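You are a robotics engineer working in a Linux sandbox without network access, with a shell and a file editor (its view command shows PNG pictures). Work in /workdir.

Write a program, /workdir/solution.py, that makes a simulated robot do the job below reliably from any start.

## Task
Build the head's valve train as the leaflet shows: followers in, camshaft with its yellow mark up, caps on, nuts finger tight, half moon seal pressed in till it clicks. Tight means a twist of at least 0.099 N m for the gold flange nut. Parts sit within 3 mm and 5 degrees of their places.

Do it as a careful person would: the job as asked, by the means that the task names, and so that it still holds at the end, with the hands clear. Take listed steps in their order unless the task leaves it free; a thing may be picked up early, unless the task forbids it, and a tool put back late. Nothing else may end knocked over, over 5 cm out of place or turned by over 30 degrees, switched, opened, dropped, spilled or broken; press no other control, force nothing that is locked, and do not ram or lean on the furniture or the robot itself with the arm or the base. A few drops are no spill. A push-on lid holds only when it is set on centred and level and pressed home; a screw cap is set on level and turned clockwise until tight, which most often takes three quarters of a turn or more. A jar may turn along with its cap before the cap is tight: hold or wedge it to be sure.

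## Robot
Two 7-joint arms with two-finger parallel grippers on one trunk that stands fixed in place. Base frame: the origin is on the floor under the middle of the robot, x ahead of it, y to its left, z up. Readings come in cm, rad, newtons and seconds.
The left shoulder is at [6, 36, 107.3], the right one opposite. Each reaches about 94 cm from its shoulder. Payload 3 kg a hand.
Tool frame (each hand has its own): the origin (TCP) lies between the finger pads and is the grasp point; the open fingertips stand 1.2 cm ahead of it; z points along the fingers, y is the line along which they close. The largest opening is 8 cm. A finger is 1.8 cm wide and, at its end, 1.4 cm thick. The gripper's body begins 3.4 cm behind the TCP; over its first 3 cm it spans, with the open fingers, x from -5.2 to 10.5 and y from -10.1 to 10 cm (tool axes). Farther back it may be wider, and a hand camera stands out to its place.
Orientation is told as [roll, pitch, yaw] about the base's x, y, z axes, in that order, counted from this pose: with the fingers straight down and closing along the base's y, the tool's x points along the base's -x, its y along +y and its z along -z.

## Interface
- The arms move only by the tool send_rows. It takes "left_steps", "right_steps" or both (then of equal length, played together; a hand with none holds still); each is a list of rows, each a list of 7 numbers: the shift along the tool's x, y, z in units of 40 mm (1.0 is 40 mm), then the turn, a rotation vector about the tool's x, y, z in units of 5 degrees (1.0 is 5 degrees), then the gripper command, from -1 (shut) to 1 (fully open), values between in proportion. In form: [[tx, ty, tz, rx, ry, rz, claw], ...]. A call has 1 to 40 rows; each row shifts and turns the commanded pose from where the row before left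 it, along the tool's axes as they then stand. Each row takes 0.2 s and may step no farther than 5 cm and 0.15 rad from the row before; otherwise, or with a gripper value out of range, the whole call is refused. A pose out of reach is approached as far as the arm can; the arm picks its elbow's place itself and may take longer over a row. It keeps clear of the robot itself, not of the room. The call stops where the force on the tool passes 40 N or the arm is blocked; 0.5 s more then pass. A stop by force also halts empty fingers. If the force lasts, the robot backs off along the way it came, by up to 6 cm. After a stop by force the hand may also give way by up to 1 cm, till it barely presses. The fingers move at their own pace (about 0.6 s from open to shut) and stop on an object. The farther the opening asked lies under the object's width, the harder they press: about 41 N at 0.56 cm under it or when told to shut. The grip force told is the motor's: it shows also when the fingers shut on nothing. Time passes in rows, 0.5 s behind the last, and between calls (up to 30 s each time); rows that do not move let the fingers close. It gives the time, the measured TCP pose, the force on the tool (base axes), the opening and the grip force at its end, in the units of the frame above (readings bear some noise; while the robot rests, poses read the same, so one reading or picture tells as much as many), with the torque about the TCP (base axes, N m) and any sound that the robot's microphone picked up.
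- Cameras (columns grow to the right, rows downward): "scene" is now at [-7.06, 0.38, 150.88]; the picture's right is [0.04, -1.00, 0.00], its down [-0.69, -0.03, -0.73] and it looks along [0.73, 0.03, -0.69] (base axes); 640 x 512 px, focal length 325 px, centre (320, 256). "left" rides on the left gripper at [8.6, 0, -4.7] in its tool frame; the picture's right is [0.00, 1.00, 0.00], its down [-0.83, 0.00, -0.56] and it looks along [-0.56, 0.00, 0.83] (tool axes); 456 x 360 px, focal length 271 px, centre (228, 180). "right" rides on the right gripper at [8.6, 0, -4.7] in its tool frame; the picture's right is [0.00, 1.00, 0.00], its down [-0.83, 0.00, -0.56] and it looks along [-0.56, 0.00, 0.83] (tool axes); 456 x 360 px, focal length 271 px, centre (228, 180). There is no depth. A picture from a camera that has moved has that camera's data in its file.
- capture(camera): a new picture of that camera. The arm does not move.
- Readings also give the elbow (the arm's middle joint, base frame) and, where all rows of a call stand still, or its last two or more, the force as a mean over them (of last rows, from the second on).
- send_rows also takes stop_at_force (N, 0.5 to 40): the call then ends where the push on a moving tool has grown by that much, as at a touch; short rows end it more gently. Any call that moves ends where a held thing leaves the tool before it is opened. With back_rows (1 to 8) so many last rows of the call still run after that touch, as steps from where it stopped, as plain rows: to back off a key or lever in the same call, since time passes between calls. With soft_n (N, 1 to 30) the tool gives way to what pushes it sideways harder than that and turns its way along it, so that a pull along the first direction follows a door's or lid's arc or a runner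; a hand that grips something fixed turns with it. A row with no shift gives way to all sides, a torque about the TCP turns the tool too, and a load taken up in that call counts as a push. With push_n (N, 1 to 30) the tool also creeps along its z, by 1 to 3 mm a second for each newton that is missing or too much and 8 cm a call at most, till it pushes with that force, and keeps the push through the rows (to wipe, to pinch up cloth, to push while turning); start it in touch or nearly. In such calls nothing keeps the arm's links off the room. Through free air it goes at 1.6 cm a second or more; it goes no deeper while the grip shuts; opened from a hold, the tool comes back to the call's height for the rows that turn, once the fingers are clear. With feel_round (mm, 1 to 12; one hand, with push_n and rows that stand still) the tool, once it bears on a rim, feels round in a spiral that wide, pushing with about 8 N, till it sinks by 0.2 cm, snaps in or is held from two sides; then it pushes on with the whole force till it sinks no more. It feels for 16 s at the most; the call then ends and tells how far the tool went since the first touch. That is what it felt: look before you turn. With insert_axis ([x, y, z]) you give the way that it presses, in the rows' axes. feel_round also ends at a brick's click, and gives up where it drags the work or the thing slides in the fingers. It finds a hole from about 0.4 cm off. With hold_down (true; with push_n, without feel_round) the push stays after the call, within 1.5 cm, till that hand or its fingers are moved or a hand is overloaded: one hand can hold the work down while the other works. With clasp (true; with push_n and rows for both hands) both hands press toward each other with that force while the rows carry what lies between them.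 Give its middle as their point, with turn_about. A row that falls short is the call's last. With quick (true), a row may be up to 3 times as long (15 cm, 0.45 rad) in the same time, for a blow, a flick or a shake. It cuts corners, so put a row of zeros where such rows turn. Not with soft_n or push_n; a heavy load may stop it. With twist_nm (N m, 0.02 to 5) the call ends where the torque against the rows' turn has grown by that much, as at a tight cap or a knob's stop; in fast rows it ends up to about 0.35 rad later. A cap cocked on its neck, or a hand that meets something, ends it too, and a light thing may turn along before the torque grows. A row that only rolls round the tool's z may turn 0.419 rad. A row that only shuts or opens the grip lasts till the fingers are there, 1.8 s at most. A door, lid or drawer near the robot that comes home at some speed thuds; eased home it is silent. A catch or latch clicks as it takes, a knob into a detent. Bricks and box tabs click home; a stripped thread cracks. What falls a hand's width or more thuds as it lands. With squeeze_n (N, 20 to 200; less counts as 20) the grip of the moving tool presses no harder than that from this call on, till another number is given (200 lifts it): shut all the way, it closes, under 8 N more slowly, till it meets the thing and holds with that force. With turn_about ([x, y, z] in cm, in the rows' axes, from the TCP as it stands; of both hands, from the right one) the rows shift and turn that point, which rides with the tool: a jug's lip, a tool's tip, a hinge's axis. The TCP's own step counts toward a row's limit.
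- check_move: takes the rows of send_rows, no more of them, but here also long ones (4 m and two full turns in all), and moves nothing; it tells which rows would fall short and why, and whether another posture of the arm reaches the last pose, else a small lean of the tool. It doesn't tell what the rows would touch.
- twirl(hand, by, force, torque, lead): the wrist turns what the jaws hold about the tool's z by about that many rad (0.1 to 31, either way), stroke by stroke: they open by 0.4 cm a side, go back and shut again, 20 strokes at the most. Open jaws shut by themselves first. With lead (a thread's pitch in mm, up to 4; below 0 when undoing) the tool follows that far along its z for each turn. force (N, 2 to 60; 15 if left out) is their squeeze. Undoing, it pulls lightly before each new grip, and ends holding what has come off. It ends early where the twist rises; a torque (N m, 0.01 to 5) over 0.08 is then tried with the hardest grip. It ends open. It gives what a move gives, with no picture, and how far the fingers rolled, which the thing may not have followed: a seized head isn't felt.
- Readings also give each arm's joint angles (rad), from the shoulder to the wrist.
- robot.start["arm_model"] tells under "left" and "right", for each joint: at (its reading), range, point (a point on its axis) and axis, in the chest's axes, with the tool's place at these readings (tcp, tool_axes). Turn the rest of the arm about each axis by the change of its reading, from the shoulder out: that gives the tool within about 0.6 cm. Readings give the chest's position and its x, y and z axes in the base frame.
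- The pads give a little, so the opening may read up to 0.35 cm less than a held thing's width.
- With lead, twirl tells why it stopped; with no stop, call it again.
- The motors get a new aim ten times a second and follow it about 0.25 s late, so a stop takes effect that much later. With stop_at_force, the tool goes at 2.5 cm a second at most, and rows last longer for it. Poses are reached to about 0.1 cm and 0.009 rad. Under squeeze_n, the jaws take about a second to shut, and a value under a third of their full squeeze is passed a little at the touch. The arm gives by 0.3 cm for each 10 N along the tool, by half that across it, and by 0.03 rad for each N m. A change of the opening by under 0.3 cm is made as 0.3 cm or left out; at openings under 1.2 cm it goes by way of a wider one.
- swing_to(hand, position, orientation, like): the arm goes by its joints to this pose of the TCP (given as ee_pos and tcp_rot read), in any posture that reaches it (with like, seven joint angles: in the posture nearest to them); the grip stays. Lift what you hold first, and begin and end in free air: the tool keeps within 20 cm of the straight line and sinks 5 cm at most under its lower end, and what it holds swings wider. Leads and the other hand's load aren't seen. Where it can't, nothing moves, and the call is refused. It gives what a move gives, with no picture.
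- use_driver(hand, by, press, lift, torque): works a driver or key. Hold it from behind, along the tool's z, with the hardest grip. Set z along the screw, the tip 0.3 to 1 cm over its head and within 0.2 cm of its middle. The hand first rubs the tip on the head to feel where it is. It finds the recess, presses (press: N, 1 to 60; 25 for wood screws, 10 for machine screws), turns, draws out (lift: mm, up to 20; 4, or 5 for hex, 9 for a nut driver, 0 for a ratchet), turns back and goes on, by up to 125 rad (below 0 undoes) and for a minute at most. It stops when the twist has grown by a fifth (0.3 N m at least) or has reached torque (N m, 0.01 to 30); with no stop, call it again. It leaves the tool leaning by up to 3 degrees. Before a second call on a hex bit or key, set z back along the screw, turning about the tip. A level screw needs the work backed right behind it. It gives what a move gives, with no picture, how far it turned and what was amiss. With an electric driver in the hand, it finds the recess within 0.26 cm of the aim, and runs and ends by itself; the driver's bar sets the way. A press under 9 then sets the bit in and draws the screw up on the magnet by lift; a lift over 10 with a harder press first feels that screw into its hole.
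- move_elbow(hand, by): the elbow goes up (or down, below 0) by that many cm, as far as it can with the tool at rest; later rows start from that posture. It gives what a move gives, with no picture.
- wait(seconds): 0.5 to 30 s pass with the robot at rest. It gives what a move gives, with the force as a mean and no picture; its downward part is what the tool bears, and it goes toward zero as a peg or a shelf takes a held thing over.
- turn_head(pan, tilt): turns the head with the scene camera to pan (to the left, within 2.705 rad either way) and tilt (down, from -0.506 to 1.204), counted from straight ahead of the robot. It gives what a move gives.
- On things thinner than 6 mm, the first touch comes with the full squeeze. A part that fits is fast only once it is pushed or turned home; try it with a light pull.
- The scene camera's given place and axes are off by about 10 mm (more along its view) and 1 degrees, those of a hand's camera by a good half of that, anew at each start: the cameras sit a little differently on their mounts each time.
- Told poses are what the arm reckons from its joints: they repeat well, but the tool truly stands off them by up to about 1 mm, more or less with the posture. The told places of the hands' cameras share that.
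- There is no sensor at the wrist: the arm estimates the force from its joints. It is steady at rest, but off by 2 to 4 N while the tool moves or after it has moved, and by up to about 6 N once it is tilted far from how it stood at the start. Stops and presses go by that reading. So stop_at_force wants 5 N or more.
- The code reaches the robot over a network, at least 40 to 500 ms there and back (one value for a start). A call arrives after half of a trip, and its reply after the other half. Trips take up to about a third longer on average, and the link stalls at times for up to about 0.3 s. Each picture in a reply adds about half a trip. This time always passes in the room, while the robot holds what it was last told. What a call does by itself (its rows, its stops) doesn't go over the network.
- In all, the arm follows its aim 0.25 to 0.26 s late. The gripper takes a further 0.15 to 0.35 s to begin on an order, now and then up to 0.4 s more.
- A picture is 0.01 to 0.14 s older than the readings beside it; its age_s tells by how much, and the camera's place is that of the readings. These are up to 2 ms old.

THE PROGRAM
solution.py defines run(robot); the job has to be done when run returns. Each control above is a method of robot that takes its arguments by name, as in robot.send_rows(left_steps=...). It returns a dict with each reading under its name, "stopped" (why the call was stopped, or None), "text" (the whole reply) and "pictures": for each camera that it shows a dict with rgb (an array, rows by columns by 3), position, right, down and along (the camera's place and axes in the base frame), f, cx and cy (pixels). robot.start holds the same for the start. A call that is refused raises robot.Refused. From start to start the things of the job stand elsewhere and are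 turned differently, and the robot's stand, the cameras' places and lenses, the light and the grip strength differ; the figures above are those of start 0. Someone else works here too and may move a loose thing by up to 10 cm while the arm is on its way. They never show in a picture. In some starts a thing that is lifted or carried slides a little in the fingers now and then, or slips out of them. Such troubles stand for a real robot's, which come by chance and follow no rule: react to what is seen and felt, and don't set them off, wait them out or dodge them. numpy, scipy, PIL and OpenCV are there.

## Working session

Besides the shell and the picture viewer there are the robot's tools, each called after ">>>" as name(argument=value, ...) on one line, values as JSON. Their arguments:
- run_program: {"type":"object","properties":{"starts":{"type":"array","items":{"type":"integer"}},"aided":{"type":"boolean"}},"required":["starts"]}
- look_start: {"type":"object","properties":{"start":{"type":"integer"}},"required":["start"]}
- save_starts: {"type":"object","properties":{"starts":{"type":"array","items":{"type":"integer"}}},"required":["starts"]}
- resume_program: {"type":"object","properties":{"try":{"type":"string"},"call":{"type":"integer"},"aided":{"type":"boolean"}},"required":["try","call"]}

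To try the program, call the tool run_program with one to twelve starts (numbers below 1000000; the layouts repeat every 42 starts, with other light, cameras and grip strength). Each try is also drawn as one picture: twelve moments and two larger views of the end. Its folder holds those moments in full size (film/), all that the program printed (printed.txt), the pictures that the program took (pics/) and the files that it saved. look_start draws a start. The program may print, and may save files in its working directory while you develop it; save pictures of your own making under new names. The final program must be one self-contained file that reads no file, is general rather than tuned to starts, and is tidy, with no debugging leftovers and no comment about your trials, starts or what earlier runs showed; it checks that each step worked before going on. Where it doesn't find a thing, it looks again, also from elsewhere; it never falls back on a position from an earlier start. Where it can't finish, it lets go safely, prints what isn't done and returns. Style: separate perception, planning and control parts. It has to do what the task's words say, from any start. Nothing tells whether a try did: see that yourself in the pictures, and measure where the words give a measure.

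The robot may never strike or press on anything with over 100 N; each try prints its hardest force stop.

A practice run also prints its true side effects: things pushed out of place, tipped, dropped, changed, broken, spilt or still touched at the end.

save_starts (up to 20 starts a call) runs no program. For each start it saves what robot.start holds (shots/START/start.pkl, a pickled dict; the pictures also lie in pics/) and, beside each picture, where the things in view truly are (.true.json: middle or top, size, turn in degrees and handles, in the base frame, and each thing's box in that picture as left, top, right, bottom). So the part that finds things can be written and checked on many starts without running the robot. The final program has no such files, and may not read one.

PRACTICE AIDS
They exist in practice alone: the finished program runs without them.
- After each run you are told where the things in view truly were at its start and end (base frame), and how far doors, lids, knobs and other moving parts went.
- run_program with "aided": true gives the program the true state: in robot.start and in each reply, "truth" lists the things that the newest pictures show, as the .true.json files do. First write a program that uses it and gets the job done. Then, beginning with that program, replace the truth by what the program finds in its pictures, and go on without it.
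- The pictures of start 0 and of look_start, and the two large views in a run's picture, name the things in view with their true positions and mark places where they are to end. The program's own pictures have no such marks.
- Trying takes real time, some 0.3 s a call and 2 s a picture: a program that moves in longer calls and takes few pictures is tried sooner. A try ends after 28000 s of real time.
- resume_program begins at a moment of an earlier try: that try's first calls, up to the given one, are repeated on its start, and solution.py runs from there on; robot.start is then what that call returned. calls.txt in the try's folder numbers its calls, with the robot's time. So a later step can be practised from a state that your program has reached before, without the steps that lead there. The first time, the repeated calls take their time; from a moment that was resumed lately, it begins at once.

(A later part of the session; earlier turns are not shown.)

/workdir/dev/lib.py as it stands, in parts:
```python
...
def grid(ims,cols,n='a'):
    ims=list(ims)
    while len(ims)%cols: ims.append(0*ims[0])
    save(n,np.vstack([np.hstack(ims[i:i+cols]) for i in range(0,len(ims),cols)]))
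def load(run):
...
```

```bash
cd /workdir && cat dev/debug.py dev/x_ident.py dev/x_force.py dev/x_skip.py dev/lib.py dev/ed.py dev/lg.sh; cat dev/plan_test.py
```

```text
# ---- DEV WRAPPER (not part of the final file) ----
import pickle as _pk, time as _tm, traceback as _tb
np.set_printoptions(precision=2, suppress=True, linewidth=200)
_LOG = []
_STATE = {"job": None, "ctx": []}
def _now():
    j = _STATE["job"]
    return j.arms[0].readings.get("time", 0) if j else 0
def _say(*a):
    _print(f"[{_now():7.1f}]", "  " * len(_STATE["ctx"]), *a, flush=True, file=_FILE)
_print, _FILE = print, open("log.txt", "w")
def print(*a):
    _say("PRINT", *a); _print(f"[{_now():.0f}]", *[str(x)[:700] for x in a])
def _p(T):
    e = Rotation.from_matrix(T[:3, :3]).as_euler("ZYX", degrees=True)
    return f"({T[0,3]:.2f} {T[1,3]:.2f} {T[2,3]:.2f} | {e[0]:.1f} {e[1]:.1f} {e[2]:.1f})"
def _t(T):
    return _p(T @ FINGERS_DOWN)
def _fmt(a):
    if isinstance(a, Part): return f"{a.kind.name}{_p(a.pose)}"
    if isinstance(a, Kind): return a.name
    if isinstance(a, Arm): return a.side
    if isinstance(a, Leg): return f"Leg[{a.arm.side} take{_t(a.take)} leave{_t(a.leave)} last={a.last} w={a.grip.width} cost={a.cost:.2f}]"
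    if isinstance(a, Hold): return "hold" + _p(a.pose)
    if isinstance(a, str): return a[:20].replace("\n", " ")
    if isinstance(a, View): return f"view{getattr(a,'number','?')}"
    if isinstance(a, np.ndarray) and a.shape == (4, 4): return _p(a)
    if isinstance(a, (list, tuple)): return "[" + ", ".join(_fmt(x) for x in a) + "]"
    if isinstance(a, (float, np.floating)): return f"{a:.3f}"
    return str(a)[:120]
def _trace(cls, name, args=True, result=True):
    f = getattr(cls, name)
    def g(self, *a, **k):
        _say(">", name, " ".join(_fmt(x) for x in a) if args and name not in ("plan", "grasp", "seen") else "") if name not in ("plan", "seen") else None
        _STATE["ctx"].append(name); c = _tm.process_time()
        try:
            r = f(self, *a, **k)
        finally:
            _STATE["ctx"].pop()
        if result and r is not None: _say("<", name, _fmt(r), f"cpu {_tm.process_time()-c:.1f}")
        return r
    setattr(cls, name, g)
_TRUE = {"cam follower": "follower", "new camshaft": "camshaft", "cam cap": "cap", "gold flange nut": "nut", "half moon seal": "seal"}
def _look(self):
    reply = self.robot.capture(camera=self.side)
    pic = reply["pictures"][self.side]
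    v = View(pic, self.pose, self.mount, self.gap); v.number = len(_LOG); v.truth = reply.get("truth")
    j = _STATE["job"]
    cv2.imwrite(f"v{len(_LOG)}.png", np.ascontiguousarray(pic["rgb"][..., ::-1]))
    _LOG.append(dict(f=pic["f"], cx=pic["cx"], cy=pic["cy"], tool=self.pose, mount=self.mount, origin=self.origin,
                     side=self.side, truth=reply.get("truth"), ctx=list(_STATE["ctx"]), time=_now(), gap=self.gap,
                     parts=[(p.kind.name, p.pose.copy(), p.fitted) for p in j.bench.parts], rest=j.bench.rest))
    near = ""
    if v.truth:
        tcp = (self.origin @ self.pose)[:3, 3]
        ts = [t for t in v.truth if t["name"] in _TRUE]
        if ts:
            t = min(ts, key=lambda t: np.linalg.norm(t["centre"] - tcp))
            if np.linalg.norm(t["centre"] - tcp) < 12:
                near = f"true {_TRUE[t['name']]} head {apply(inverse(self.origin), t['centre'])} tool {apply(inverse(self.origin @ self.pose), t['centre'])} yaw {t.get('yaw')} tilt {t.get('tilt')}"
    _say(f"look {v.number} {self.side} {_t(self.pose)}", near, "q", np.round(self.readings[self.side + "_joint angles"], 1) if not near else "")
    return v
Arm.look = _look
def _link5(self):
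    m = self.robot.start["arm_model"][self.side]; J = [dict(point=p, axis=a, at=t) for p, a, t in zip(m["point"], m["axis"], m["at"])]
    q = self.readings[self.side + "_joint angles"]; T = np.eye(4)
    for j, a in list(zip(J, q))[:5]:
        p = np.array(j["point"], float); T = T @ shift(*p) @ spin(*np.degrees(a - j["at"]) * np.array(j["axis"])) @ shift(*-p)
    w = apply(T, J[5]["point"]); ax = T[:3, :3] @ np.array(J[5]["axis"]) * np.sign(J[5]["axis"][1]) * -self.sign
    C = inverse(self.origin) @ shift(*self.readings["chest position"])
    return apply(C, w), C[:3, :3] @ ax
def _rack(self):
    w, ax = _link5(self)
    pts = apply(inverse(RACK_POSE), [w + k * ax for k in (0, 4, 8)])
    d = np.linalg.norm(np.maximum(np.c_[-1 - pts[:, 0], -1 - pts[:, 1], pts[:, 2] - 16.5], 0), axis=1).min() - 5.5
    if d < 3 and not np.allclose(self.origin, np.eye(4)): _say("RACK", self.side, f"{d:.1f}", "wrist", w, "model", wrist_at(self, self.pose), "left", ax)
_play = Arm.play
def _play2(self, steps, **o):
    _STATE["calls"] = _STATE.get("calls", 0) + (len(steps) + 39) // 40
    try:
        r = _play(self, steps, **o)
    finally:
        R = self.readings; s = self.side
        snd = [l for l in R.get("text", "").split("\n") if any(w in l.lower() for w in ("sound", "hear", "click", "snap", "thud", "crack", "microphone"))]
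        _rack(self)
        q = R[s + "_joint angles"]; odd = bool(self.contorted)
        if odd != _STATE.get("odd" + s, False): _STATE["odd" + s] = odd; _say("POSTURE", s, "odd" if odd else "fine", q, _t(self.pose))
        if not R["stopped"] and "push_n" not in o and self.off_aim(): _say("OFF AIM", _t(self.aim), _t(self.pose), R[s + "_joint angles"], R[s + "_ft_force"])
        if o or R["stopped"] or snd or VERBOSE or _STATE["ctx"][-1:] == ["run_down"]:
            _say(f"#{_STATE['calls'] + len(_LOG)}", s, len(steps), {k: v for k, v in o.items() if k != "insert_axis"}, _t(self.pose), "gap", self.gap, "F", R[s + "_ft_force"], *(["T", R[s + "_ft_torque"]] if _STATE["ctx"][-1:] == ["run_down"] else []), "|", (R["stopped"] or "").replace("the force on the tool changed by as much as was asked", "TOUCH").replace("stopped in ", "")[:150], snd or "")
    return r
Arm.play = _play2
VERBOSE = False
_swing = Arm.swing_home
def _swing2(self):
    q = self.readings[self.side + "_joint angles"]; _STATE["calls"] = _STATE.get("calls", 0) + 1
    _swing(self); _say("SWING", self.side, q, "->", self.readings[self.side + "_joint angles"], self.readings["stopped"])
Arm.swing_home = _swing2
for _c, _ns in [(Bench, "find_head calibrate survey search measure recover inspect newcomers"), (Hold, "seen"), (Arm, "press"), (Job, "plan grasp set_down insert feel_seat true_up run_down press_home fit put_back")]:
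    for _n in _ns.split():
        if hasattr(_c, _n): _trace(_c, _n)
_likeness = likeness
def likeness(part, views):
    r = _likeness(part, views)
    if (r > 0.7 * LIKENESS[part.kind] or _STATE["ctx"][-1:] == ["measure"]) and not _STATE.get("quiet"):
        _say("likeness", _fmt(part), _fmt(views), f"{r:.2f}")
    return r
_clearest = clearest
def clearest(parts, views):
    _STATE["quiet"] = True
    try: return _clearest(parts, views)
    finally: _STATE["quiet"] = False
_mark = mark_angle
def mark_angle(pose, view):
    r = _mark(pose, view)
    if _STATE["ctx"][-1:] == ["true_up"]: _say("mark", _p(pose), r)
    return r
_solve = Calibration.solve
def _solve2(self):
    _solve(self); _say("calib", len(self.sightings), [len(s[1]) for s in self.sightings], "head", _p(self.head), "mount", _p(inverse(CAMERA_MOUNT) @ self.mount), f"misfit {self.misfit:.3f}")
Calibration.solve = _solve2
_SNAPS = []
_fit = Job.fit
def _pack(p): return (p.kind.name, p.pose.copy(), p.cradled, p.fitted, None if p.seat is None else [s is p.seat for s in FITS[p.kind].seats].index(True))
def _fit2(self, kind, seat):
    b = self.bench; call = _STATE.get("calls", 0) + len(_LOG)
    _SNAPS.append(dict(call=call, kind=kind.name, done=[k.name for k in self.done], parts=[_pack(p) for p in b.parts], taken=[_pack(p) for p in b.taken], rest=b.rest,
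                       surveys=[getattr(v, "number", None) for _, v in b.surveys], arms=[dict(origin=a.origin, mount=a.mount, aim=a.aim, opening=a.opening, parked=a.parked) for a in self.arms]))
    _say("SNAP", len(_SNAPS) - 1, "call", call)
    return _fit(self, kind, seat)
Job.fit = _fit2
_init = Job.__init__
def _init2(self, robot):
    _init(self, robot); _STATE["job"] = self
Job.__init__ = _init2
_run = run
def run(robot):
    try:
        _run(robot)
    except Exception:
        print(_tb.format_exc())
    finally:
        j = _STATE["job"]
        _pk.dump(dict(snaps=_SNAPS, views=_LOG, origins=[a.origin for a in j.arms], mounts=[a.mount for a in j.arms],
                      parts=[(p.kind.name, p.pose, p.fitted) for p in j.bench.parts], rest=j.bench.rest), open("log.pkl", "wb"))
        _say("END cpu", _tm.process_time())

_identify = identify
def identify(kind, views, point, possible):
    r = _identify(kind, views, point, possible)
    org = [_LOG[v.number]["origin"] for v in views]
    true = {tuple(np.round(apply(inverse(o), t["centre"]), 0)): (apply(inverse(o), t["centre"]), t.get("tilt")) for v, o in zip(views, org) for t in v.truth or [] if _TRUE.get(t["name"]) == kind.name}
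    near = [f"{c} tilt {t}" for c, t in true.values() if np.linalg.norm((c - point)[:2]) < 4]
    _say("IDENT", kind.name, point, [v.number for v in views], "->", None if r is None else f"{r.centre} tilt {np.degrees(np.arccos(np.clip(r.pose[2,2],-1,1))):.0f}", "TRUE", near[:3])
    return r
_recover = Bench.recover
def _recover2(self, kind, near, first=()):
    _STATE["recovers"] = _STATE.get("recovers", 0) + 1
    if _tm.process_time() > CPU_CAP: raise Stuck("DEV: cpu")
    _say("DROP", kind.name, "near", near)
    n = len(self.parts); _recover(self, kind, near, first)
    if len(self.parts) == n:
        _STATE["fails"] = _STATE.get("fails", 0) + 1
        if _STATE["fails"] > 1: raise Stuck("DEV: not recovered")
Bench.recover = _recover2
CPU_CAP = 1500

_bring = Bench.bring
_rng = {}
FORCE = {"follower": 0.35, "camshaft": 0.0, "cap": 0.0, "nut": 0.0, "seal": 0.0}
def _bring2(self, arm, goal, hold=None):
    rng = _rng.setdefault(0, np.random.default_rng(int(abs(self.arms[0].origin[0, 3]) * 1e4) % 9973 + SEED)) if hold else None
    if hold and not getattr(hold, "spared", False) and not _STATE.get("rescuing") and rng.random() < FORCE[hold.part.kind.name]:
        way = route(arm, self.relief(hold.part), goal, apply(hold.pose, hold.part.shape.points[::3]), FITS[hold.part.kind].clearance, 2.6)
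        k = max(1, int(rng.uniform(0.05, 0.55) * len(way))); opened = arm.gap + 0.9
        for each in self.arms:
            if each is not arm: self.park(each)
        if k > 30: arm.play(way[:k - 10]); way = way[k - 10:]; k = 10
        arm.play(way[:k] + [opened] + [way[min(k, len(way) - 1)]] * 3)
        _say("DROP", hold.part.kind.name, "from", hold.part.centre, "at", arm.pose[:3, 3])
        raise Dropped("forced drop")
    if hold: hold.spared = True
    return _bring(self, arm, goal, hold)
Bench.bring = _bring2
_identify = identify
def identify(kind, views, point, possible):
    r = _identify(kind, views, point, possible)
    org = [_LOG[v.number]["origin"] for v in views]
    true = {tuple(np.round(apply(inverse(o), t["centre"]), 0)): (apply(inverse(o), t["centre"]), t.get("tilt")) for v, o in zip(views, org) for t in v.truth or [] if _TRUE.get(t["name"]) == kind.name}
    near = [f"{c} tilt {t}" for c, t in true.values() if np.linalg.norm((c - point)[:2]) < 4]
    _say("IDENT", kind.name, point, [v.number for v in views], "->", None if r is None else f"{r.centre} tilt {np.degrees(np.arccos(np.clip(r.pose[2,2],-1,1))):.0f}", "TRUE", near[:3])
    return r

SEED = 1
_recover = Bench.recover
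def _recover2(self, kind, near, first=()):
    n = len(self.parts); _recover(self, kind, near, first)
    if len(self.parts) == n: raise Stuck("DEV: not recovered")
    if _now() > 2600: raise Stuck("DEV: time")
Bench.recover = _recover2
_move = Job.move
def _move2(self, part, leg):
    _STATE["rescuing"] = leg.topples
    return _move(self, part, leg)
Job.move = _move2
Job.run_down = lambda self, nut: None
import sys,glob,pickle,json,os
_src=''.join(open(f).read() for f in sorted(glob.glob('/workdir/dev/src/*.py')))
exec(compile(_src,'/workdir/dev/all.py','exec'))
open('/workdir/dev/all.py','w').write(_src)
np.set_printoptions(precision=3,suppress=True,linewidth=170)
def save(n,im): cv2.imwrite(f"/workdir/view/{n}.png",np.clip(np.ascontiguousarray(im[...,::-1]),0,255).astype(np.uint8) if im.ndim==3 else im)
def camview(p):
    T=np.eye(4); T[:3,:3]=Rotation.from_matrix(np.stack([p['right'],p['down'],p['along']],1)).as_matrix(); T[:3,3]=p['position']
    return View(p,T,np.eye(4),99)
def overlay(shape,pose,view,size=340,g=.7,text='',draw=True,pad=1.25):
    rows=shape.seen_from(apply(inverse(pose),view.eye)); uv=view.project(apply(pose,rows[:,0]))
    c=(uv.min(0)+uv.max(0))/2; h=min(240,(uv.max(0)-uv.min(0)).max()/2*pad+4); k=size/2/h
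    M=np.array([[k,0,size/2-k*c[0]],[0,k,size/2-k*c[1]]])
    im=cv2.warpAffine(view.rgb,M,(size,size),flags=cv2.INTER_CUBIC); im=(255*(np.clip(im,0,255)/255)**g).astype(np.uint8)
    if draw:
        for u in uv*k+M[:,2]: cv2.circle(im,(int(round(u[0])),int(round(u[1]))),1 if size>250 else 0,(255,0,0),-1)
    cv2.putText(im,text,(3,14),0,.45,(0,255,0),1); return im
def grid(ims,cols,n='a'):
    ims=list(ims)
    while len(ims)%cols: ims.append(0*ims[0])
    save(n,np.vstack([np.hstack(ims[i:i+cols]) for i in range(0,len(ims),cols)]))
def load(run):
    import glob as _g
    d=sorted(_g.glob(f'/workdir/runs/{run:03d}_*'))[0] if isinstance(run,int) else '/workdir/runs/'+run
    L=pickle.load(open(d+'/log.pkl','rb')); L['dir']=d
    class _V:
        def __init__(s): s.c={}
        def __len__(s): return len(L['views'])
        def __getitem__(s,i):
            if i not in s.c:
                r=dict(L['views'][i])
                if 'rgb' not in r: r['rgb']=cv2.imread(f'{d}/v{i}.png')[...,::-1]
                v=View(r,r['tool'],r['mount'],r['gap']); v.rec=r; v.number=i; s.c[i]=v
            return s.c[i]
    L['V']=_V()
    return L
KINDS={k.name:k for k in (FOLLOWER,CAMSHAFT,CAP,NUT,SEAL)}
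def tri(*obs):
    A=np.zeros((3,3)); b=np.zeros(3); rays=[]
    for v,u,w in obs:
        d=(v.tool@v.mount)[:3,:3]@np.r_[(np.array([u,w])-v.middle)/v.focal,1]; d/=np.linalg.norm(d); P=np.eye(3)-np.outer(d,d); A+=P; b+=P@v.eye; rays.append((P,v.eye))
    x=np.linalg.solve(A,b); return x.round(2),[round(float(np.linalg.norm(P@(x-e))),2) for P,e in rays]
def restore(run,snap):
    L=load(run); S=L['snaps'][snap]; s=int(run.split('start')[1])%42
    class R: start=pickle.load(open(f'/workdir/shots/{s}/start.pkl','rb'))
    job=Job(R()); b=job.bench; un=lambda l:[Part(KINDS[n],p,cradled=c,fitted=f,seat=None if not k or k[0] is None else FITS[KINDS[n]].seats[k[0]]) for n,p,c,f,*k in l]
    b.parts,b.taken,b.rest=un(S['parts']),un(S['taken']),S['rest']; b.surveys=[(job.arms[L['V'][i].rec['side']=='right'],L['V'][i]) for i in S['surveys'] if i is not None]
    for a,d in zip(job.arms,S['arms']): a.__dict__.update(d)
    return job,L
def _t(T):
    e=Rotation.from_matrix((T@FINGERS_DOWN)[:3,:3]).as_euler("ZYX",degrees=True); return f"({T[0,3]:.1f} {T[1,3]:.1f} {T[2,3]:.1f}|{e[0]:.0f} {e[1]:.0f} {e[2]:.0f})"
def spotmap(V,relief):
    s=bare_spots(V,relief); im=np.zeros((361,361,3))
    for v in V:
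        c,p,sh=v.plan(np.array([0,0,BENCH_Z]),45,4); im[sh]=c[sh]
    im=255*(im/255)**.7
    k=np.round((s[:,:2]+45)*4).astype(int); im[k[:,1],k[:,0]]=im[k[:,1],k[:,0]]*.5+[0,120,0]; return im
import re
def sub(f,a,b):
    import glob
    p=glob.glob('/workdir/dev/src/'+f+'*')[0]; s=open(p).read(); assert s.count(a)==1,(f,s.count(a),a); open(p,'w').write(s.replace(a,b))
def redef(f,name,new,indent=0):
    """replace def/class `name` (at given indent) by new text"""
    import glob
    p=glob.glob('/workdir/dev/src/'+f+'*')[0]; L=open(p).read().split('\n'); pad=' '*indent
    idx=[i for i,l in enumerate(L) if re.match(pad+r'(def|class) '+name+r'\b',l)]; assert len(idx)==1,(name,idx)
    i=idx[0]; j=i+1
    while j<len(L) and (not L[j].strip() or L[j].startswith(pad+' ')): j+=1
    while not L[j-1].strip(): j-=1
    while L[i-1].startswith(pad+'@'): i-=1
    if new: L[i:j]=new.strip('\n').split('\n')
    else:
        while j<len(L) and not L[j].strip(): j+=1
        del L[i:j]
    open(p,'w').write('\n'.join(L))
#!/bin/bash
# lg.sh RUN t0 t1 [width]
awk -v a=$2 -v b=$3 '{s=$0; gsub(/[\[\]]/," ",s); split(s,f," "); if (f[1]+0>=a && f[1]+0<=b) print}' /workdir/runs/$1/log.txt | sed 's/  */ /g; s/ q .*//; s/; the commanded pose.*//; s/ cpu .*//; s/follower/F/g; s/camshaft/CS/g; s/\(\.[0-9]\)[0-9]\+\([ |)]\)/\1\2/g; s/-0\.0\([ )]\)/0\1/g; s/\([ (]\)0\.0\([ )]\)/\10\2/g' | grep -v -e '> grasp' -e 'newcomers' | cut -c1-${4:-190}
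exec(open('/workdir/dev/lib.py').read())
import time
class FakeRobot:
    start=None
def layout(s):
    T={}
    for f in glob.glob(f'/workdir/shots/{s}/pics/*.true.json'):
        for t in json.load(open(f))['things']: T[(t['name'],tuple(t['centre']))]=t
    return list(T.values())
HEADS={**{s:(79.54,-11) for s in (6,11,14,28,40,41)},7:(79.54,9),20:(79.54,-21),16:(64.54,-36)}
def setup(s):
    r=FakeRobot(); r.start=pickle.load(open(f'/workdir/shots/{s}/start.pkl','rb'))
    job=Job(r); b=job.bench
    o=shift(*HEADS.get(s,(79.54,-1)),84.05)
    for a in job.arms: a.rebase(o)
    things=layout(s); N={"cam follower":FOLLOWER,"new camshaft":CAMSHAFT,"cam cap":CAP,"gold flange nut":NUT}
    for t in things:
        if t['name'] in N:
            k=N[t['name']]; b.parts.append(Part(k,inverse(o)@shift(*t['centre'])@spin(z=t['yaw']+90)@shift(*-k.shape.centre)))
    b.rest=b.loose(CAMSHAFT)[0].pose if b.loose(CAMSHAFT) else None
    caps=sorted(b.loose(CAP),key=lambda p:p.pose[0,3])
    if len(caps)==3:
        d=caps[2].pose[:3,3]-caps[0].pose[:3,3]; d/=np.linalg.norm(d); c=caps[1].pose[:3,3]+11.1*d
        job.seal=Part(SEAL,shift(c[0],c[1],-9.47)@spin(z=np.degrees(np.arctan2(d[1],d[0]))),cradled=True)
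    # fake bare spots
    sc=4; m=np.zeros((361,361),np.uint8); px=lambda p:np.round((np.array(p)[...,:2]+45)*sc).astype(np.int32)
    cv2.rectangle(m,tuple(px([-23,-45]).tolist()),tuple(px([12,33]).tolist()),1,-1)
    for kinds,pad in (((FOLLOWER,),3.6),((CAP,NUT),3.0)):
        pts=np.array([p.centre for p in b.parts if p.kind in kinds]+([job.seal.centre] if CAP in kinds and len(caps)==3 else []))
        if len(pts)>2:
            (cx,cy),(w,h),a=cv2.minAreaRect(pts[:,:2].astype(np.float32)); cv2.fillConvexPoly(m,px(cv2.boxPoints(((cx,cy),(w+2*pad,h+2*pad),a))),0)
    if b.rest is not None: cv2.fillConvexPoly(m,px(apply(b.rest,[[-3.6,-17,0],[3.6,-17,0],[3.6,14,0],[-3.6,14,0]])),0)
    cv2.rectangle(m,tuple(px([-9,-17]).tolist()),tuple(px([9,17]).tolist()),0,-1)
    room=cv2.distanceTransform(m,cv2.DIST_L2,5)/sc; yy,xx=np.nonzero(room>1.5)
    job.spots=np.c_[xx/sc-45,yy/sc-45,0*xx+BENCH_Z,room[yy,xx]]
    return job,o
def _t(T):
    e=Rotation.from_matrix((T@FINGERS_DOWN)[:3,:3]).as_euler("ZYX",degrees=True); return f"({T[0,3]:.1f} {T[1,3]:.1f}|{e[0]:.0f} {e[1]:.0f} {e[2]:.0f})"
def simulate(s,verbose):
    global bare_spots
    job,o=setup(s); b=job.bench; bare_spots=lambda v,r:job.spots
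    out=[]
    for kind,fit in FITS.items():
        if kind is SEAL: b.parts.append(job.seal)
        line=''
        for seat in fit.seats:
            goal=shift(z=fit.let_go)@seat
            for n in range(5):
                try: part,leg=job.plan(b.loose(kind),goal)
                except (Trouble,ValueError) as t: line+=' XX'; 
                else:
                    if verbose: print(kind.name,leg.arm.side,_t(leg.take),_t(leg.leave),leg.last,round(leg.cost,2),stretch(leg.arm,np.array([leg.take,leg.leave])).round(1),leg.grip.width)
                    line+=f" {leg.arm.side[0]}{leg.cost:.1f}"+(f"d{apply(leg.grip.pose,[[.9,0,1.2],[-.9,0,1.2]])[:,2].min():.1f}" if kind is FOLLOWER and apply(leg.grip.pose,[[.9,0,1.2],[-.9,0,1.2]])[:,2].min()>1.05 else "")+("" if leg.grip.square else "~"+_t(leg.take)+_t(leg.leave))+('' if leg.last else '>')
                    b.taken.append(part.at(part.pose))
                    part.cradled=False; part.pose=leg.leave@inverse(leg.grip.pose); line+='T'*leg.topples
                    if not leg.last: continue
                    part.pose=shift(z=-fit.let_go)@part.pose; part.fitted=True
                    if kind is NUT:
                        try: st=plan_strokes(job.arms,b.relief(part),part.pose[:3,3],2.4); line+=f"[{st.arm.side[0]}{st.pitch}/{st.sweep}]"
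                        except Trouble: line+='[XX]'
                    if kind is SEAL:
                        try: a,p=plan_press(job.arms,b.relief(),[part.pose[:3,3]+[0,.7,0]],(0,180)); line+=f"[{a.side[0]}{_t(p)}]"
                        except Trouble: line+='[XX]'
                break
        out.append(kind.name[:3]+line)
    print(s,' | '.join(out),flush=True)
if __name__=='__main__':
    for s in [int(a) for a in sys.argv[1:] if a!='v']: simulate(s,'v' in sys.argv)
```

```bash
cd /workdir && grep -n "DROP\|PRINT" runs/034_start54/log.txt | cut -c1-170 | head -40; ls runs/034_start54 | grep -v '^v' | head -20
```

```text
324:[  559.2]    PRINT the part left the fingers
325:[  559.2]    DROP camshaft near [-14.77  -2.78  -0.3 ]
358:[  668.7]    PRINT something is in the way at the camshaft
359:[  668.7]    DROP camshaft near [-13.02  -1.98  -2.98]
444:[  888.4]    PRINT the camshaft's mark is not up
482:[  987.8]    PRINT the camshaft's mark is not up
520:[ 1087.7]    PRINT the camshaft's mark is not up
558:[ 1188.1]    PRINT the camshaft's mark is not up
596:[ 1288.4]    PRINT the camshaft's mark is not up
634:[ 1387.8]    PRINT the camshaft's mark is not up
672:[ 1487.9]    PRINT the camshaft's mark is not up
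710:[ 1587.1]    PRINT the camshaft's mark is not up
748:[ 1686.7]    PRINT the camshaft's mark is not up
786:[ 1786.0]    PRINT the camshaft's mark is not up
824:[ 1886.0]    PRINT the camshaft's mark is not up
862:[ 1985.9]    PRINT the camshaft's mark is not up
900:[ 2085.4]    PRINT the camshaft's mark is not up
901:[ 2085.4]  PRINT stopped: gave up on a camshaft
902:[ 2091.5]  PRINT not done: 1 x camshaft
903:[ 2091.5]  PRINT not done: 3 x cap
904:[ 2091.5]  PRINT not done: 6 x nut
905:[ 2091.5]  PRINT not done: 1 x seal
calls.txt
film
film.png
log.pkl
log.txt
pics
printed.txt
solution.py
```

```bash
cd /workdir && dev/lg.sh 034_start54 500 830 200 | grep -v likeness | head -75
```

```text
[ 501.3] look 48 left (-10.5 12.6 4.2 | -119.6 41.8 0)
[ 506.1] look 49 left (-5.5 21.2 -5.0 | -72.9 -14.7 0.1) true F head [-5.5 21.3 -9.8 ] tool [1.2 0 4.62] yaw -93.0 tilt 0
[ 506.1] < plan [F(-5.5 21.3 -11.0 | 7.0 0 0.0), Leg[left take(-5.5 21.3 -8.7 | -43.0 -8.0 0) leave(0 12.3 -0.9 | -90.0 -8.0 0) last=True w=3.0 cost=0.56]]
[ 512.5] #211 left 5 {'stop_at_force': 9} (-5.4 21.3 -8.7 | -43.1 -8.1 0.1) gap 4.2 F [-1.2, 0.1, -0.8] | 
[ 514.1] #212 left 3 {'squeeze_n': 60} (-5.4 21.3 -8.7 | -43.1 -8.2 0.1) gap 2.9 F [-1.8, 0.3, -0.7] | 
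[ 514.1] < grasp (0.3 0 2.2 | 180.0 -8.0 180.0)
[ 514.1] look 50 left (-5.4 21.3 -8.7 | -43.1 -8.2 0.1) true F head [-5.5 21.3 -9.8 ] tool [ 0.1 0 1.05] yaw -93.0 tilt 0
[ 514.1] < seen [(0.3 0 2.2 | 180.0 -7.4 180.0), 0.471]
[ 515.8] > insert hold(0.3 0 2.2 | 180.0 -8.0 180.0) (0 12.3 -3.2 | -90.0 0 0.0)
[ 520.9] look 51 left (0 12.2 0.6 | -89.8 -7.9 -0.2) true F head [0 12.3 -0.4 ] tool [ 0.2 0 1.07] yaw -140.0 tilt 0
[ 520.9] < seen [(0.3 0 2.2 | 180.0 -7.4 180.0), 0.474]
[ 520.9] < seen [(0.3 0 2.2 | 180.0 -7.9 180.0), 0.468]
[ 520.9] < seen [(0.3 0 2.2 | 180.0 -7.3 180.0), 0.471]
[ 524.2] #218 left 7 {'stop_at_force': 6} (0 12.2 -0.9 | -89.8 -7.9 -0.2) gap 2.9 F [1.3, 1.2, -0.9] | 
[ 527.5] > feel_seat F(0 12.3 -4.3 | -90.0 0 0.0)
[ 530.3] #221 left 3 {'squeeze_n': 20} (0 12.2 3.6 | -90.0 -7.9 0.2) gap 0 F [1.4, 0.8, -0.3] | 
[ 532.7] > press (0 12.3 -0.6 | 90.0 0 180.0) [1.850, -0.700] 7
[ 539.0] #224 left 27 {'stop_at_force': 7} (0 12.3 -0.5 | -90.0 0 -0.1) gap 0 F [1.0, 1.8, 1.4] | row 22 (left hand): TOUCH
[ 540.2] < press 0.035
[ 540.2] SNAP 6 call 225
[ 540.2] > fit CS (0 0.0 0 | 0 0.0 0)
[ 540.2] < plan [CS(-15.1 1.9 -7.7 | 5.7 0 0.0), Leg[left take(-14.7 -2.7 -7.5 | -84.3 0 25.0) leave(-0.1 -4.7 0.2 | -90.0 0 25.0) last=True w=2.2 cost=3.18]]
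[ 540.2] > measure CS(-15.1 1.9 -7.7 | 5.7 0 0.0) Leg[left take(-14.7 -2.7 -7.5 | -84.3 0 25.0) leave(-0.1 -4.7 0.2 | -90.0 0 25.0) last=True w=2.2 cost=3.18]
[ 544.6] look 52 left (-19.6 -2.3 1.2 | -119.9 42.1 0.1) true CS head [-14.9 0.6 -7.9 ] tool [-2.4 2.6 10.1 ] yaw -84.0 tilt 0
[ 546.8] look 53 left (-21.2 -14.2 1.2 | -149.9 42.1 0.1)
[ 546.8] < plan [CS(-15.0 1.9 -7.8 | 5.9 3.0 0), Leg[left take(-14.7 -2.7 -7.6 | -84.1 0 27.0) leave(-0.1 -4.7 0.2 | -90.0 0 30.0) last=True w=2.2 cost=4.35]]
[ 554.5] #232 left 8 {'stop_at_force': 9} (-14.7 -2.8 -7.6 | -84.1 0 27.0) gap 3.5 F [0.4, 0.3, 0.7] | 
[ 556.0] #233 left 3 {'squeeze_n': 60} (-14.7 -2.8 -7.6 | -84.1 0 27.0) gap 2.1 F [0.7, 0.3, 1.0] | 
[ 556.0] < grasp (4.7 0 0.3 | 90.0 -30.0 180.0)
[ 556.0] look 54 left (-14.7 -2.8 -7.6 | -84.1 0 27.0) true CS head [-14.9 0.6 -7.9 ] tool [3.4 0 0.34] yaw -84.0 tilt 0
[ 556.0] < seen [(4.7 0 0.3 | 90.4 -30.0 179.1), 0.429]
[ 557.9] > insert hold(4.7 0 0.3 | 90.0 -30.0 180.0) (0 0.0 0 | 0 0.0 0)
[ 559.2] #236 left 21 {} (-14.7 -2.7 -0.3 | -84.1 0.3 26.9) gap 0 F [0.5, 1.0, -0.2] | row 4 (left hand): the held thing left the tool
[ 559.2] PRINT the part left the fingers
[ 559.2] DROP CS near [-14.7 -2.7 -0.3 ]
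[ 559.2] > recover CS [-14.7 -2.7 -0.3 ] []
[ 561.8] look 55 left (-20.3 -10.1 5.7 | -120.0 42.0 0.1)
[ 561.8] > inspect CS [-13.7 1.2 -7.85]
[ 582.1] look 56 left (-18.7 -7.3 6.9 | -120.0 42.0 0.2)
[ 588.5] look 57 left (-8.7 10.0 7.0 | 60.0 41.9 -0.2)
[ 601.8] look 58 right (-22.5 6.3 6.9 | 150.0 42.1 -0.1)
[ 609.0] look 59 right (-8.7 -7.3 6.9 | -60.1 42.1 -0.2)
[ 615.4] look 60 right (-18.8 9.9 7.0 | 119.8 41.9 0)
[ 615.4] IDENT CS [-13.7 1.2 -7.85] [56, 57, 58, 59, 60] -> [-13.6 1.3 -8.01] tilt 0 TRUE ['[-13.6 1.2 -7.96] tilt 119']
[ 615.4] < inspect [1.245, CS(-13.9 2.7 -8.0 | 13.2 0 0.0)]
[ 615.4] < plan [CS(-13.9 2.7 -8.0 | 13.2 0 0.0), Leg[left take(-13.0 -1.9 -7.7 | -76.8 0 30.0) leave(-0.1 -4.7 0.2 | -90.0 0 30.0) last=True w=2.2 cost=4.56]]
[ 615.4] > measure CS(-13.9 2.7 -8.0 | 13.2 0 0.0) Leg[left take(-13.0 -1.9 -7.7 | -76.8 0 30.0) leave(-0.1 -4.7 0.2 | -90.0 0 30.0) last=True w=2.2 cost=4.56]
[ 647.1] look 61 right (-18.9 12.9 0.9 | 119.9 42.1 -0.3)
[ 649.3] look 62 right (-15.4 -1.6 1.0 | 120.2 41.9 0) true CS head [-13.6 1.2 -7.96] tool [-7.2 -3.0 5.62] yaw -77.0 tilt 119
[ 649.3] < plan [CS(-14.0 2.7 -7.8 | 13.2 0 0.0), Leg[left take(-13.0 -1.9 -7.6 | -76.8 0 30.0) leave(-0.1 -4.7 0.2 | -90.0 0 30.0) last=True w=2.2 cost=4.43]]
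[ 667.3] #257 left 8 {'stop_at_force': 9} (-13.1 -1.9 -6.0 | -76.8 0.1 29.9) gap 3.5 F [-1.8, 1.6, 0.4] | row 5 (left hand): TOUCH
[ 668.7] PRINT something is in the way at the CS
[ 668.7] DROP CS near [-13.0 -1.9 -2.98]
[ 668.7] > recover CS [-13.0 -1.9 -2.98] []
[ 671.9] look 63 left (-20.4 -10.1 5.7 | -119.9 42.0 0.3)
[ 671.9] > inspect CS [-13.7 1.3 -7.89]
[ 692.3] look 64 left (-18.7 -7.3 6.9 | -119.9 42.0 0.3)
[ 698.8] look 65 left (-8.5 9.9 6.9 | 59.9 41.7 0.1)
[ 711.8] look 66 right (-22.3 6.2 6.8 | 150.1 42.0 0.3)
[ 719.0] look 67 right (-8.6 -7.4 6.9 | -59.9 41.8 0)
[ 725.5] look 68 right (-18.6 10.0 6.9 | 120.0 42.0 0.1)
[ 725.5] IDENT CS [-13.7 1.3 -7.89] [64, 65, 66, 67, 68] -> [-13.7 1.3 -8. ] tilt 0 TRUE ['[-13.6 1.2 -7.96] tilt 120']
[ 725.5] < inspect [1.233, CS(-14.0 2.7 -8.0 | 13.2 0 0.0)]
[ 725.5] < plan [CS(-14.0 2.7 -8.0 | 13.2 0 0.0), Leg[right take(-13.0 -1.9 -7.7 | 103.2 0 -30.0) leave(-0.1 -4.7 0.2 | 90.0 0 -30.0) last=True w=2.2 cost=11.19]]
[ 725.5] > measure CS(-14.0 2.7 -8.0 | 13.2 0 0.0) Leg[right take(-13.0 -1.9 -7.7 | 103.2 0 -30.0) leave(-0.1 -4.7 0.2 | 90.0 0 -30.0) last=True w=2.2 cost=11.19]
[ 757.2] look 69 right (-18.8 12.9 1.0 | 120.0 42.0 0.1)
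[ 759.3] look 70 right (-15.4 -1.6 0.9 | 120.0 42.0 0.1) true CS head [-13.6 1.2 -7.96] tool [-7.1 -3.0 5.55] yaw -77.0 tilt 120
[ 759.3] < plan [CS(-14.0 2.7 -7.8 | 13.1 0 0.0), Leg[right take(-13.0 -1.9 -7.6 | 103.1 0 -30.0) leave(-0.1 -4.7 0.2 | 90.0 0 -30.0) last=True w=2.2 cost=11.06]]
[ 766.6] #278 right 8 {'stop_at_force': 9} (-13.0 -1.9 -7.6 | 103.3 0.1 -30.2) gap 3.4 F [-0.1, 0.4, 0.4] | 
[ 768.1] #279 right 3 {'squeeze_n': 60} (-13.1 -1.9 -7.6 | 103.1 0.1 -30.2) gap 2.1 F [-0.9, 0.2, 0.3] | 
[ 768.1] < grasp (-4.7 0 0.2 | -90.0 -30.0 -180.0)
[ 768.1] look 71 right (-13.1 -1.9 -7.6 | 103.1 0.1 -30.2) true CS head [-13.6 1.2 -7.96] tool [-3.2 0 0.35] yaw -77.0 tilt 120
[ 768.1] < seen [(-4.7 0 0.1 | -91.1 -30.0 -177.8), 0.285]
[ 770.0] > insert hold(-4.7 0 0.2 | -90.0 -30.0 -180.0) (0 0.0 0 | 0 0 0)
[ 774.8] look 72 right (-0.2 -4.8 8.7 | 90.1 -0.2 -30.0) true CS head [0 -1.5 8.44] tool [-3.3 0 0.37] yaw -90.0 tilt 120
```

```bash
cd /workdir && cat > /tmp/v.py <<'EOF'
exec(open('/workdir/dev/lib.py').read())
L=load('034_start54'); V=L['V']
ims=[]
for i in (52,53,56,57,58,59,61,62):
    im=(255*(V[i].rgb/255)**.75).astype(np.uint8).copy(); cv2.putText(im,str(i),(5,20),0,.6,(0,255,0),2); ims.append(im)
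grid(ims,3)
EOF
python /tmp/v.py; dev/lg.sh 034_start54 774 890 170 | grep -v likeness | head -42
```

```text
[ 774.8] look 72 right (-0.2 -4.8 8.7 | 90.1 -0.2 -30.0) true CS head [0 -1.5 8.44] tool [-3.3 0 0.37] yaw -90.0 tilt 120
[ 774.8] < seen [(-4.7 0 0.1 | -91.0 -30.0 -178.0), 0.297]
[ 774.8] < seen [(-4.7 0 0.1 | -91.0 -30.0 -178.0), 0.296]
[ 774.8] < seen [(-4.7 0 0.1 | -91.1 -30.0 -177.9), 0.297]
[ 779.5] #285 right 12 {'stop_at_force': 12} (-0.1 -4.7 3.2 | 90.0 0.1 -30.0) gap 2.1 F [0.7, 0.8, -6.7] | 
[ 779.5] look 73 right (-0.1 -4.7 3.2 | 90.0 0.1 -30.0) true CS head [ 0 -1.4 2.94] tool [-3.3 0 0.37] yaw -90.0 tilt 120
[ 779.5] < seen [(-4.7 0 0.1 | -90.9 -30.0 -178.3), 0.279]
[ 779.5] < seen [(-4.7 0 0.1 | -90.9 -30.0 -178.3), 0.278]
[ 779.5] < seen [(-4.7 0 0.1 | -90.9 -30.0 -178.2), 0.281]
[ 784.3] #288 right 13 {'stop_at_force': 12} (-0.2 -4.8 0.3 | 90.0 -0.2 -30.3) gap 2.1 F [2.2, -1.5, 5.0] | 
[ 788.5] > true_up CS(0 0.0 0 | 0 0 0)
[ 791.5] look 74 right (-3.9 -6.5 7.1 | 119.9 41.7 -0.1) true CS head [ 0 -1.5 0.04] tool [-6.5 -6.0 3.71] yaw -90.0 tilt 119
[ 791.5] mark (0 0.0 0 | -0.1 0 0.0) None
[ 798.4] #295 right 8 {'stop_at_force': 9} (0 -4.7 0.2 | 90.0 -0.3 -0.1) gap 3.4 F [0.1, -0.7, 1.6] | 
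[ 799.8] #296 right 3 {'squeeze_n': 60} (0 -4.7 0.2 | 90.1 -0.2 -0.1) gap 2.1 F [1.0, -2.4, 3.5] | 
[ 799.8] < grasp (-4.7 0 0.2 | -90.0 -25.0 -180.0)
[ 807.8] look 75 right (-3.9 -6.6 7.0 | 120.0 42.2 0) true CS head [ 0 -1.4 0.04] tool [-6.5 -6.0 3.46] yaw -90.0 tilt 119
[ 807.8] mark (0 0.1 0 | 0.2 0 0.0) None
[ 814.7] #304 right 8 {'stop_at_force': 9} (0 -4.7 0.2 | 89.8 0 -0.1) gap 3.4 F [0.8, 1.4, 1.9] | 
[ 816.2] #305 right 3 {'squeeze_n': 60} (0 -4.8 0.3 | 89.9 0.1 0) gap 2.1 F [4.3, 1.8, 2.0] | 
[ 816.2] < grasp (-4.8 0 0.3 | -90.0 -25.0 -180.0)
[ 824.4] look 76 right (-3.9 -6.6 7.0 | 119.7 42.0 -0.1) true CS head [ 0 -1.4 0.04] tool [-6.5 -6.0 3.5 ] yaw -90.0 tilt 119
[ 824.4] mark (0 0 0.0 | 0.2 0 0.0) None
[ 831.5] #313 right 8 {'stop_at_force': 9} (0 -4.7 0.2 | 90.1 0.2 0) gap 3.4 F [1.3, -0.4, 2.0] | 
[ 833.1] #314 right 3 {'squeeze_n': 60} (0 -4.7 0.2 | 90.1 0.2 0.1) gap 2.1 F [3.2, 0.4, 2.5] | 
[ 833.1] < grasp (-4.7 0 0.2 | -90.0 -25.0 -180.0)
[ 841.5] look 77 right (-3.9 -6.5 7.0 | 119.4 42.0 -0.4) true CS head [ 0 -1.4 0.04] tool [-6.6 -5.9 3.57] yaw -90.0 tilt 119
[ 841.5] mark (0 0.1 0 | 0.2 0 0.0) None
[ 848.3] #322 right 8 {'stop_at_force': 9} (0 -4.8 0.2 | 90.0 -0.2 0.1) gap 3.5 F [0.5, -1.7, 0.9] | 
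[ 849.9] #323 right 3 {'squeeze_n': 60} (0 -4.8 0.2 | 90.0 -0.2 0.1) gap 2.1 F [0.8, -2.9, 3.1] | 
[ 849.9] < grasp (-4.8 0 0.2 | -90.0 -25.0 -180.0)
[ 858.5] look 78 right (-3.9 -6.6 7.0 | 120.0 42.1 -0.2) true CS head [ 0 -1.4 0.04] tool [-6.5 -6.0 3.54] yaw -90.0 tilt 119
[ 858.5] mark (0 0.1 0 | 0.1 0 0.0) None
[ 865.4] #331 right 8 {'stop_at_force': 9} (0 -4.7 0.2 | 89.8 0.2 -0.1) gap 3.4 F [0.4, 0.2, 2.9] | 
[ 867.0] #332 right 3 {'squeeze_n': 60} (0 -4.7 0.2 | 89.9 0.3 0) gap 2.1 F [2.1, 1.1, 3.2] | 
[ 867.0] < grasp (-4.7 0 0.2 | -90.0 -25.0 -180.0)
[ 875.0] look 79 right (-3.9 -6.6 7.0 | 119.8 42.2 0.1) true CS head [ 0 -1.4 0.04] tool [-6.5 -6.0 3.46] yaw -90.0 tilt 119
[ 875.0] mark (0 0 0.0 | 0.2 0 0.0) None
[ 881.9] #340 right 8 {'stop_at_force': 9} (0 -4.8 0.2 | 89.9 0.1 0) gap 3.5 F [1.4, 1.6, 1.6] | 
[ 883.5] #341 right 3 {'squeeze_n': 60} (0 -4.8 0.2 | 89.9 0.2 0) gap 2.1 F [3.9, 1.7, 1.9] | 
[ 883.5] < grasp (-4.8 0 0.2 | -90.0 -25.0 -180.0)
[ 888.4] PRINT the CS's mark is not up
```

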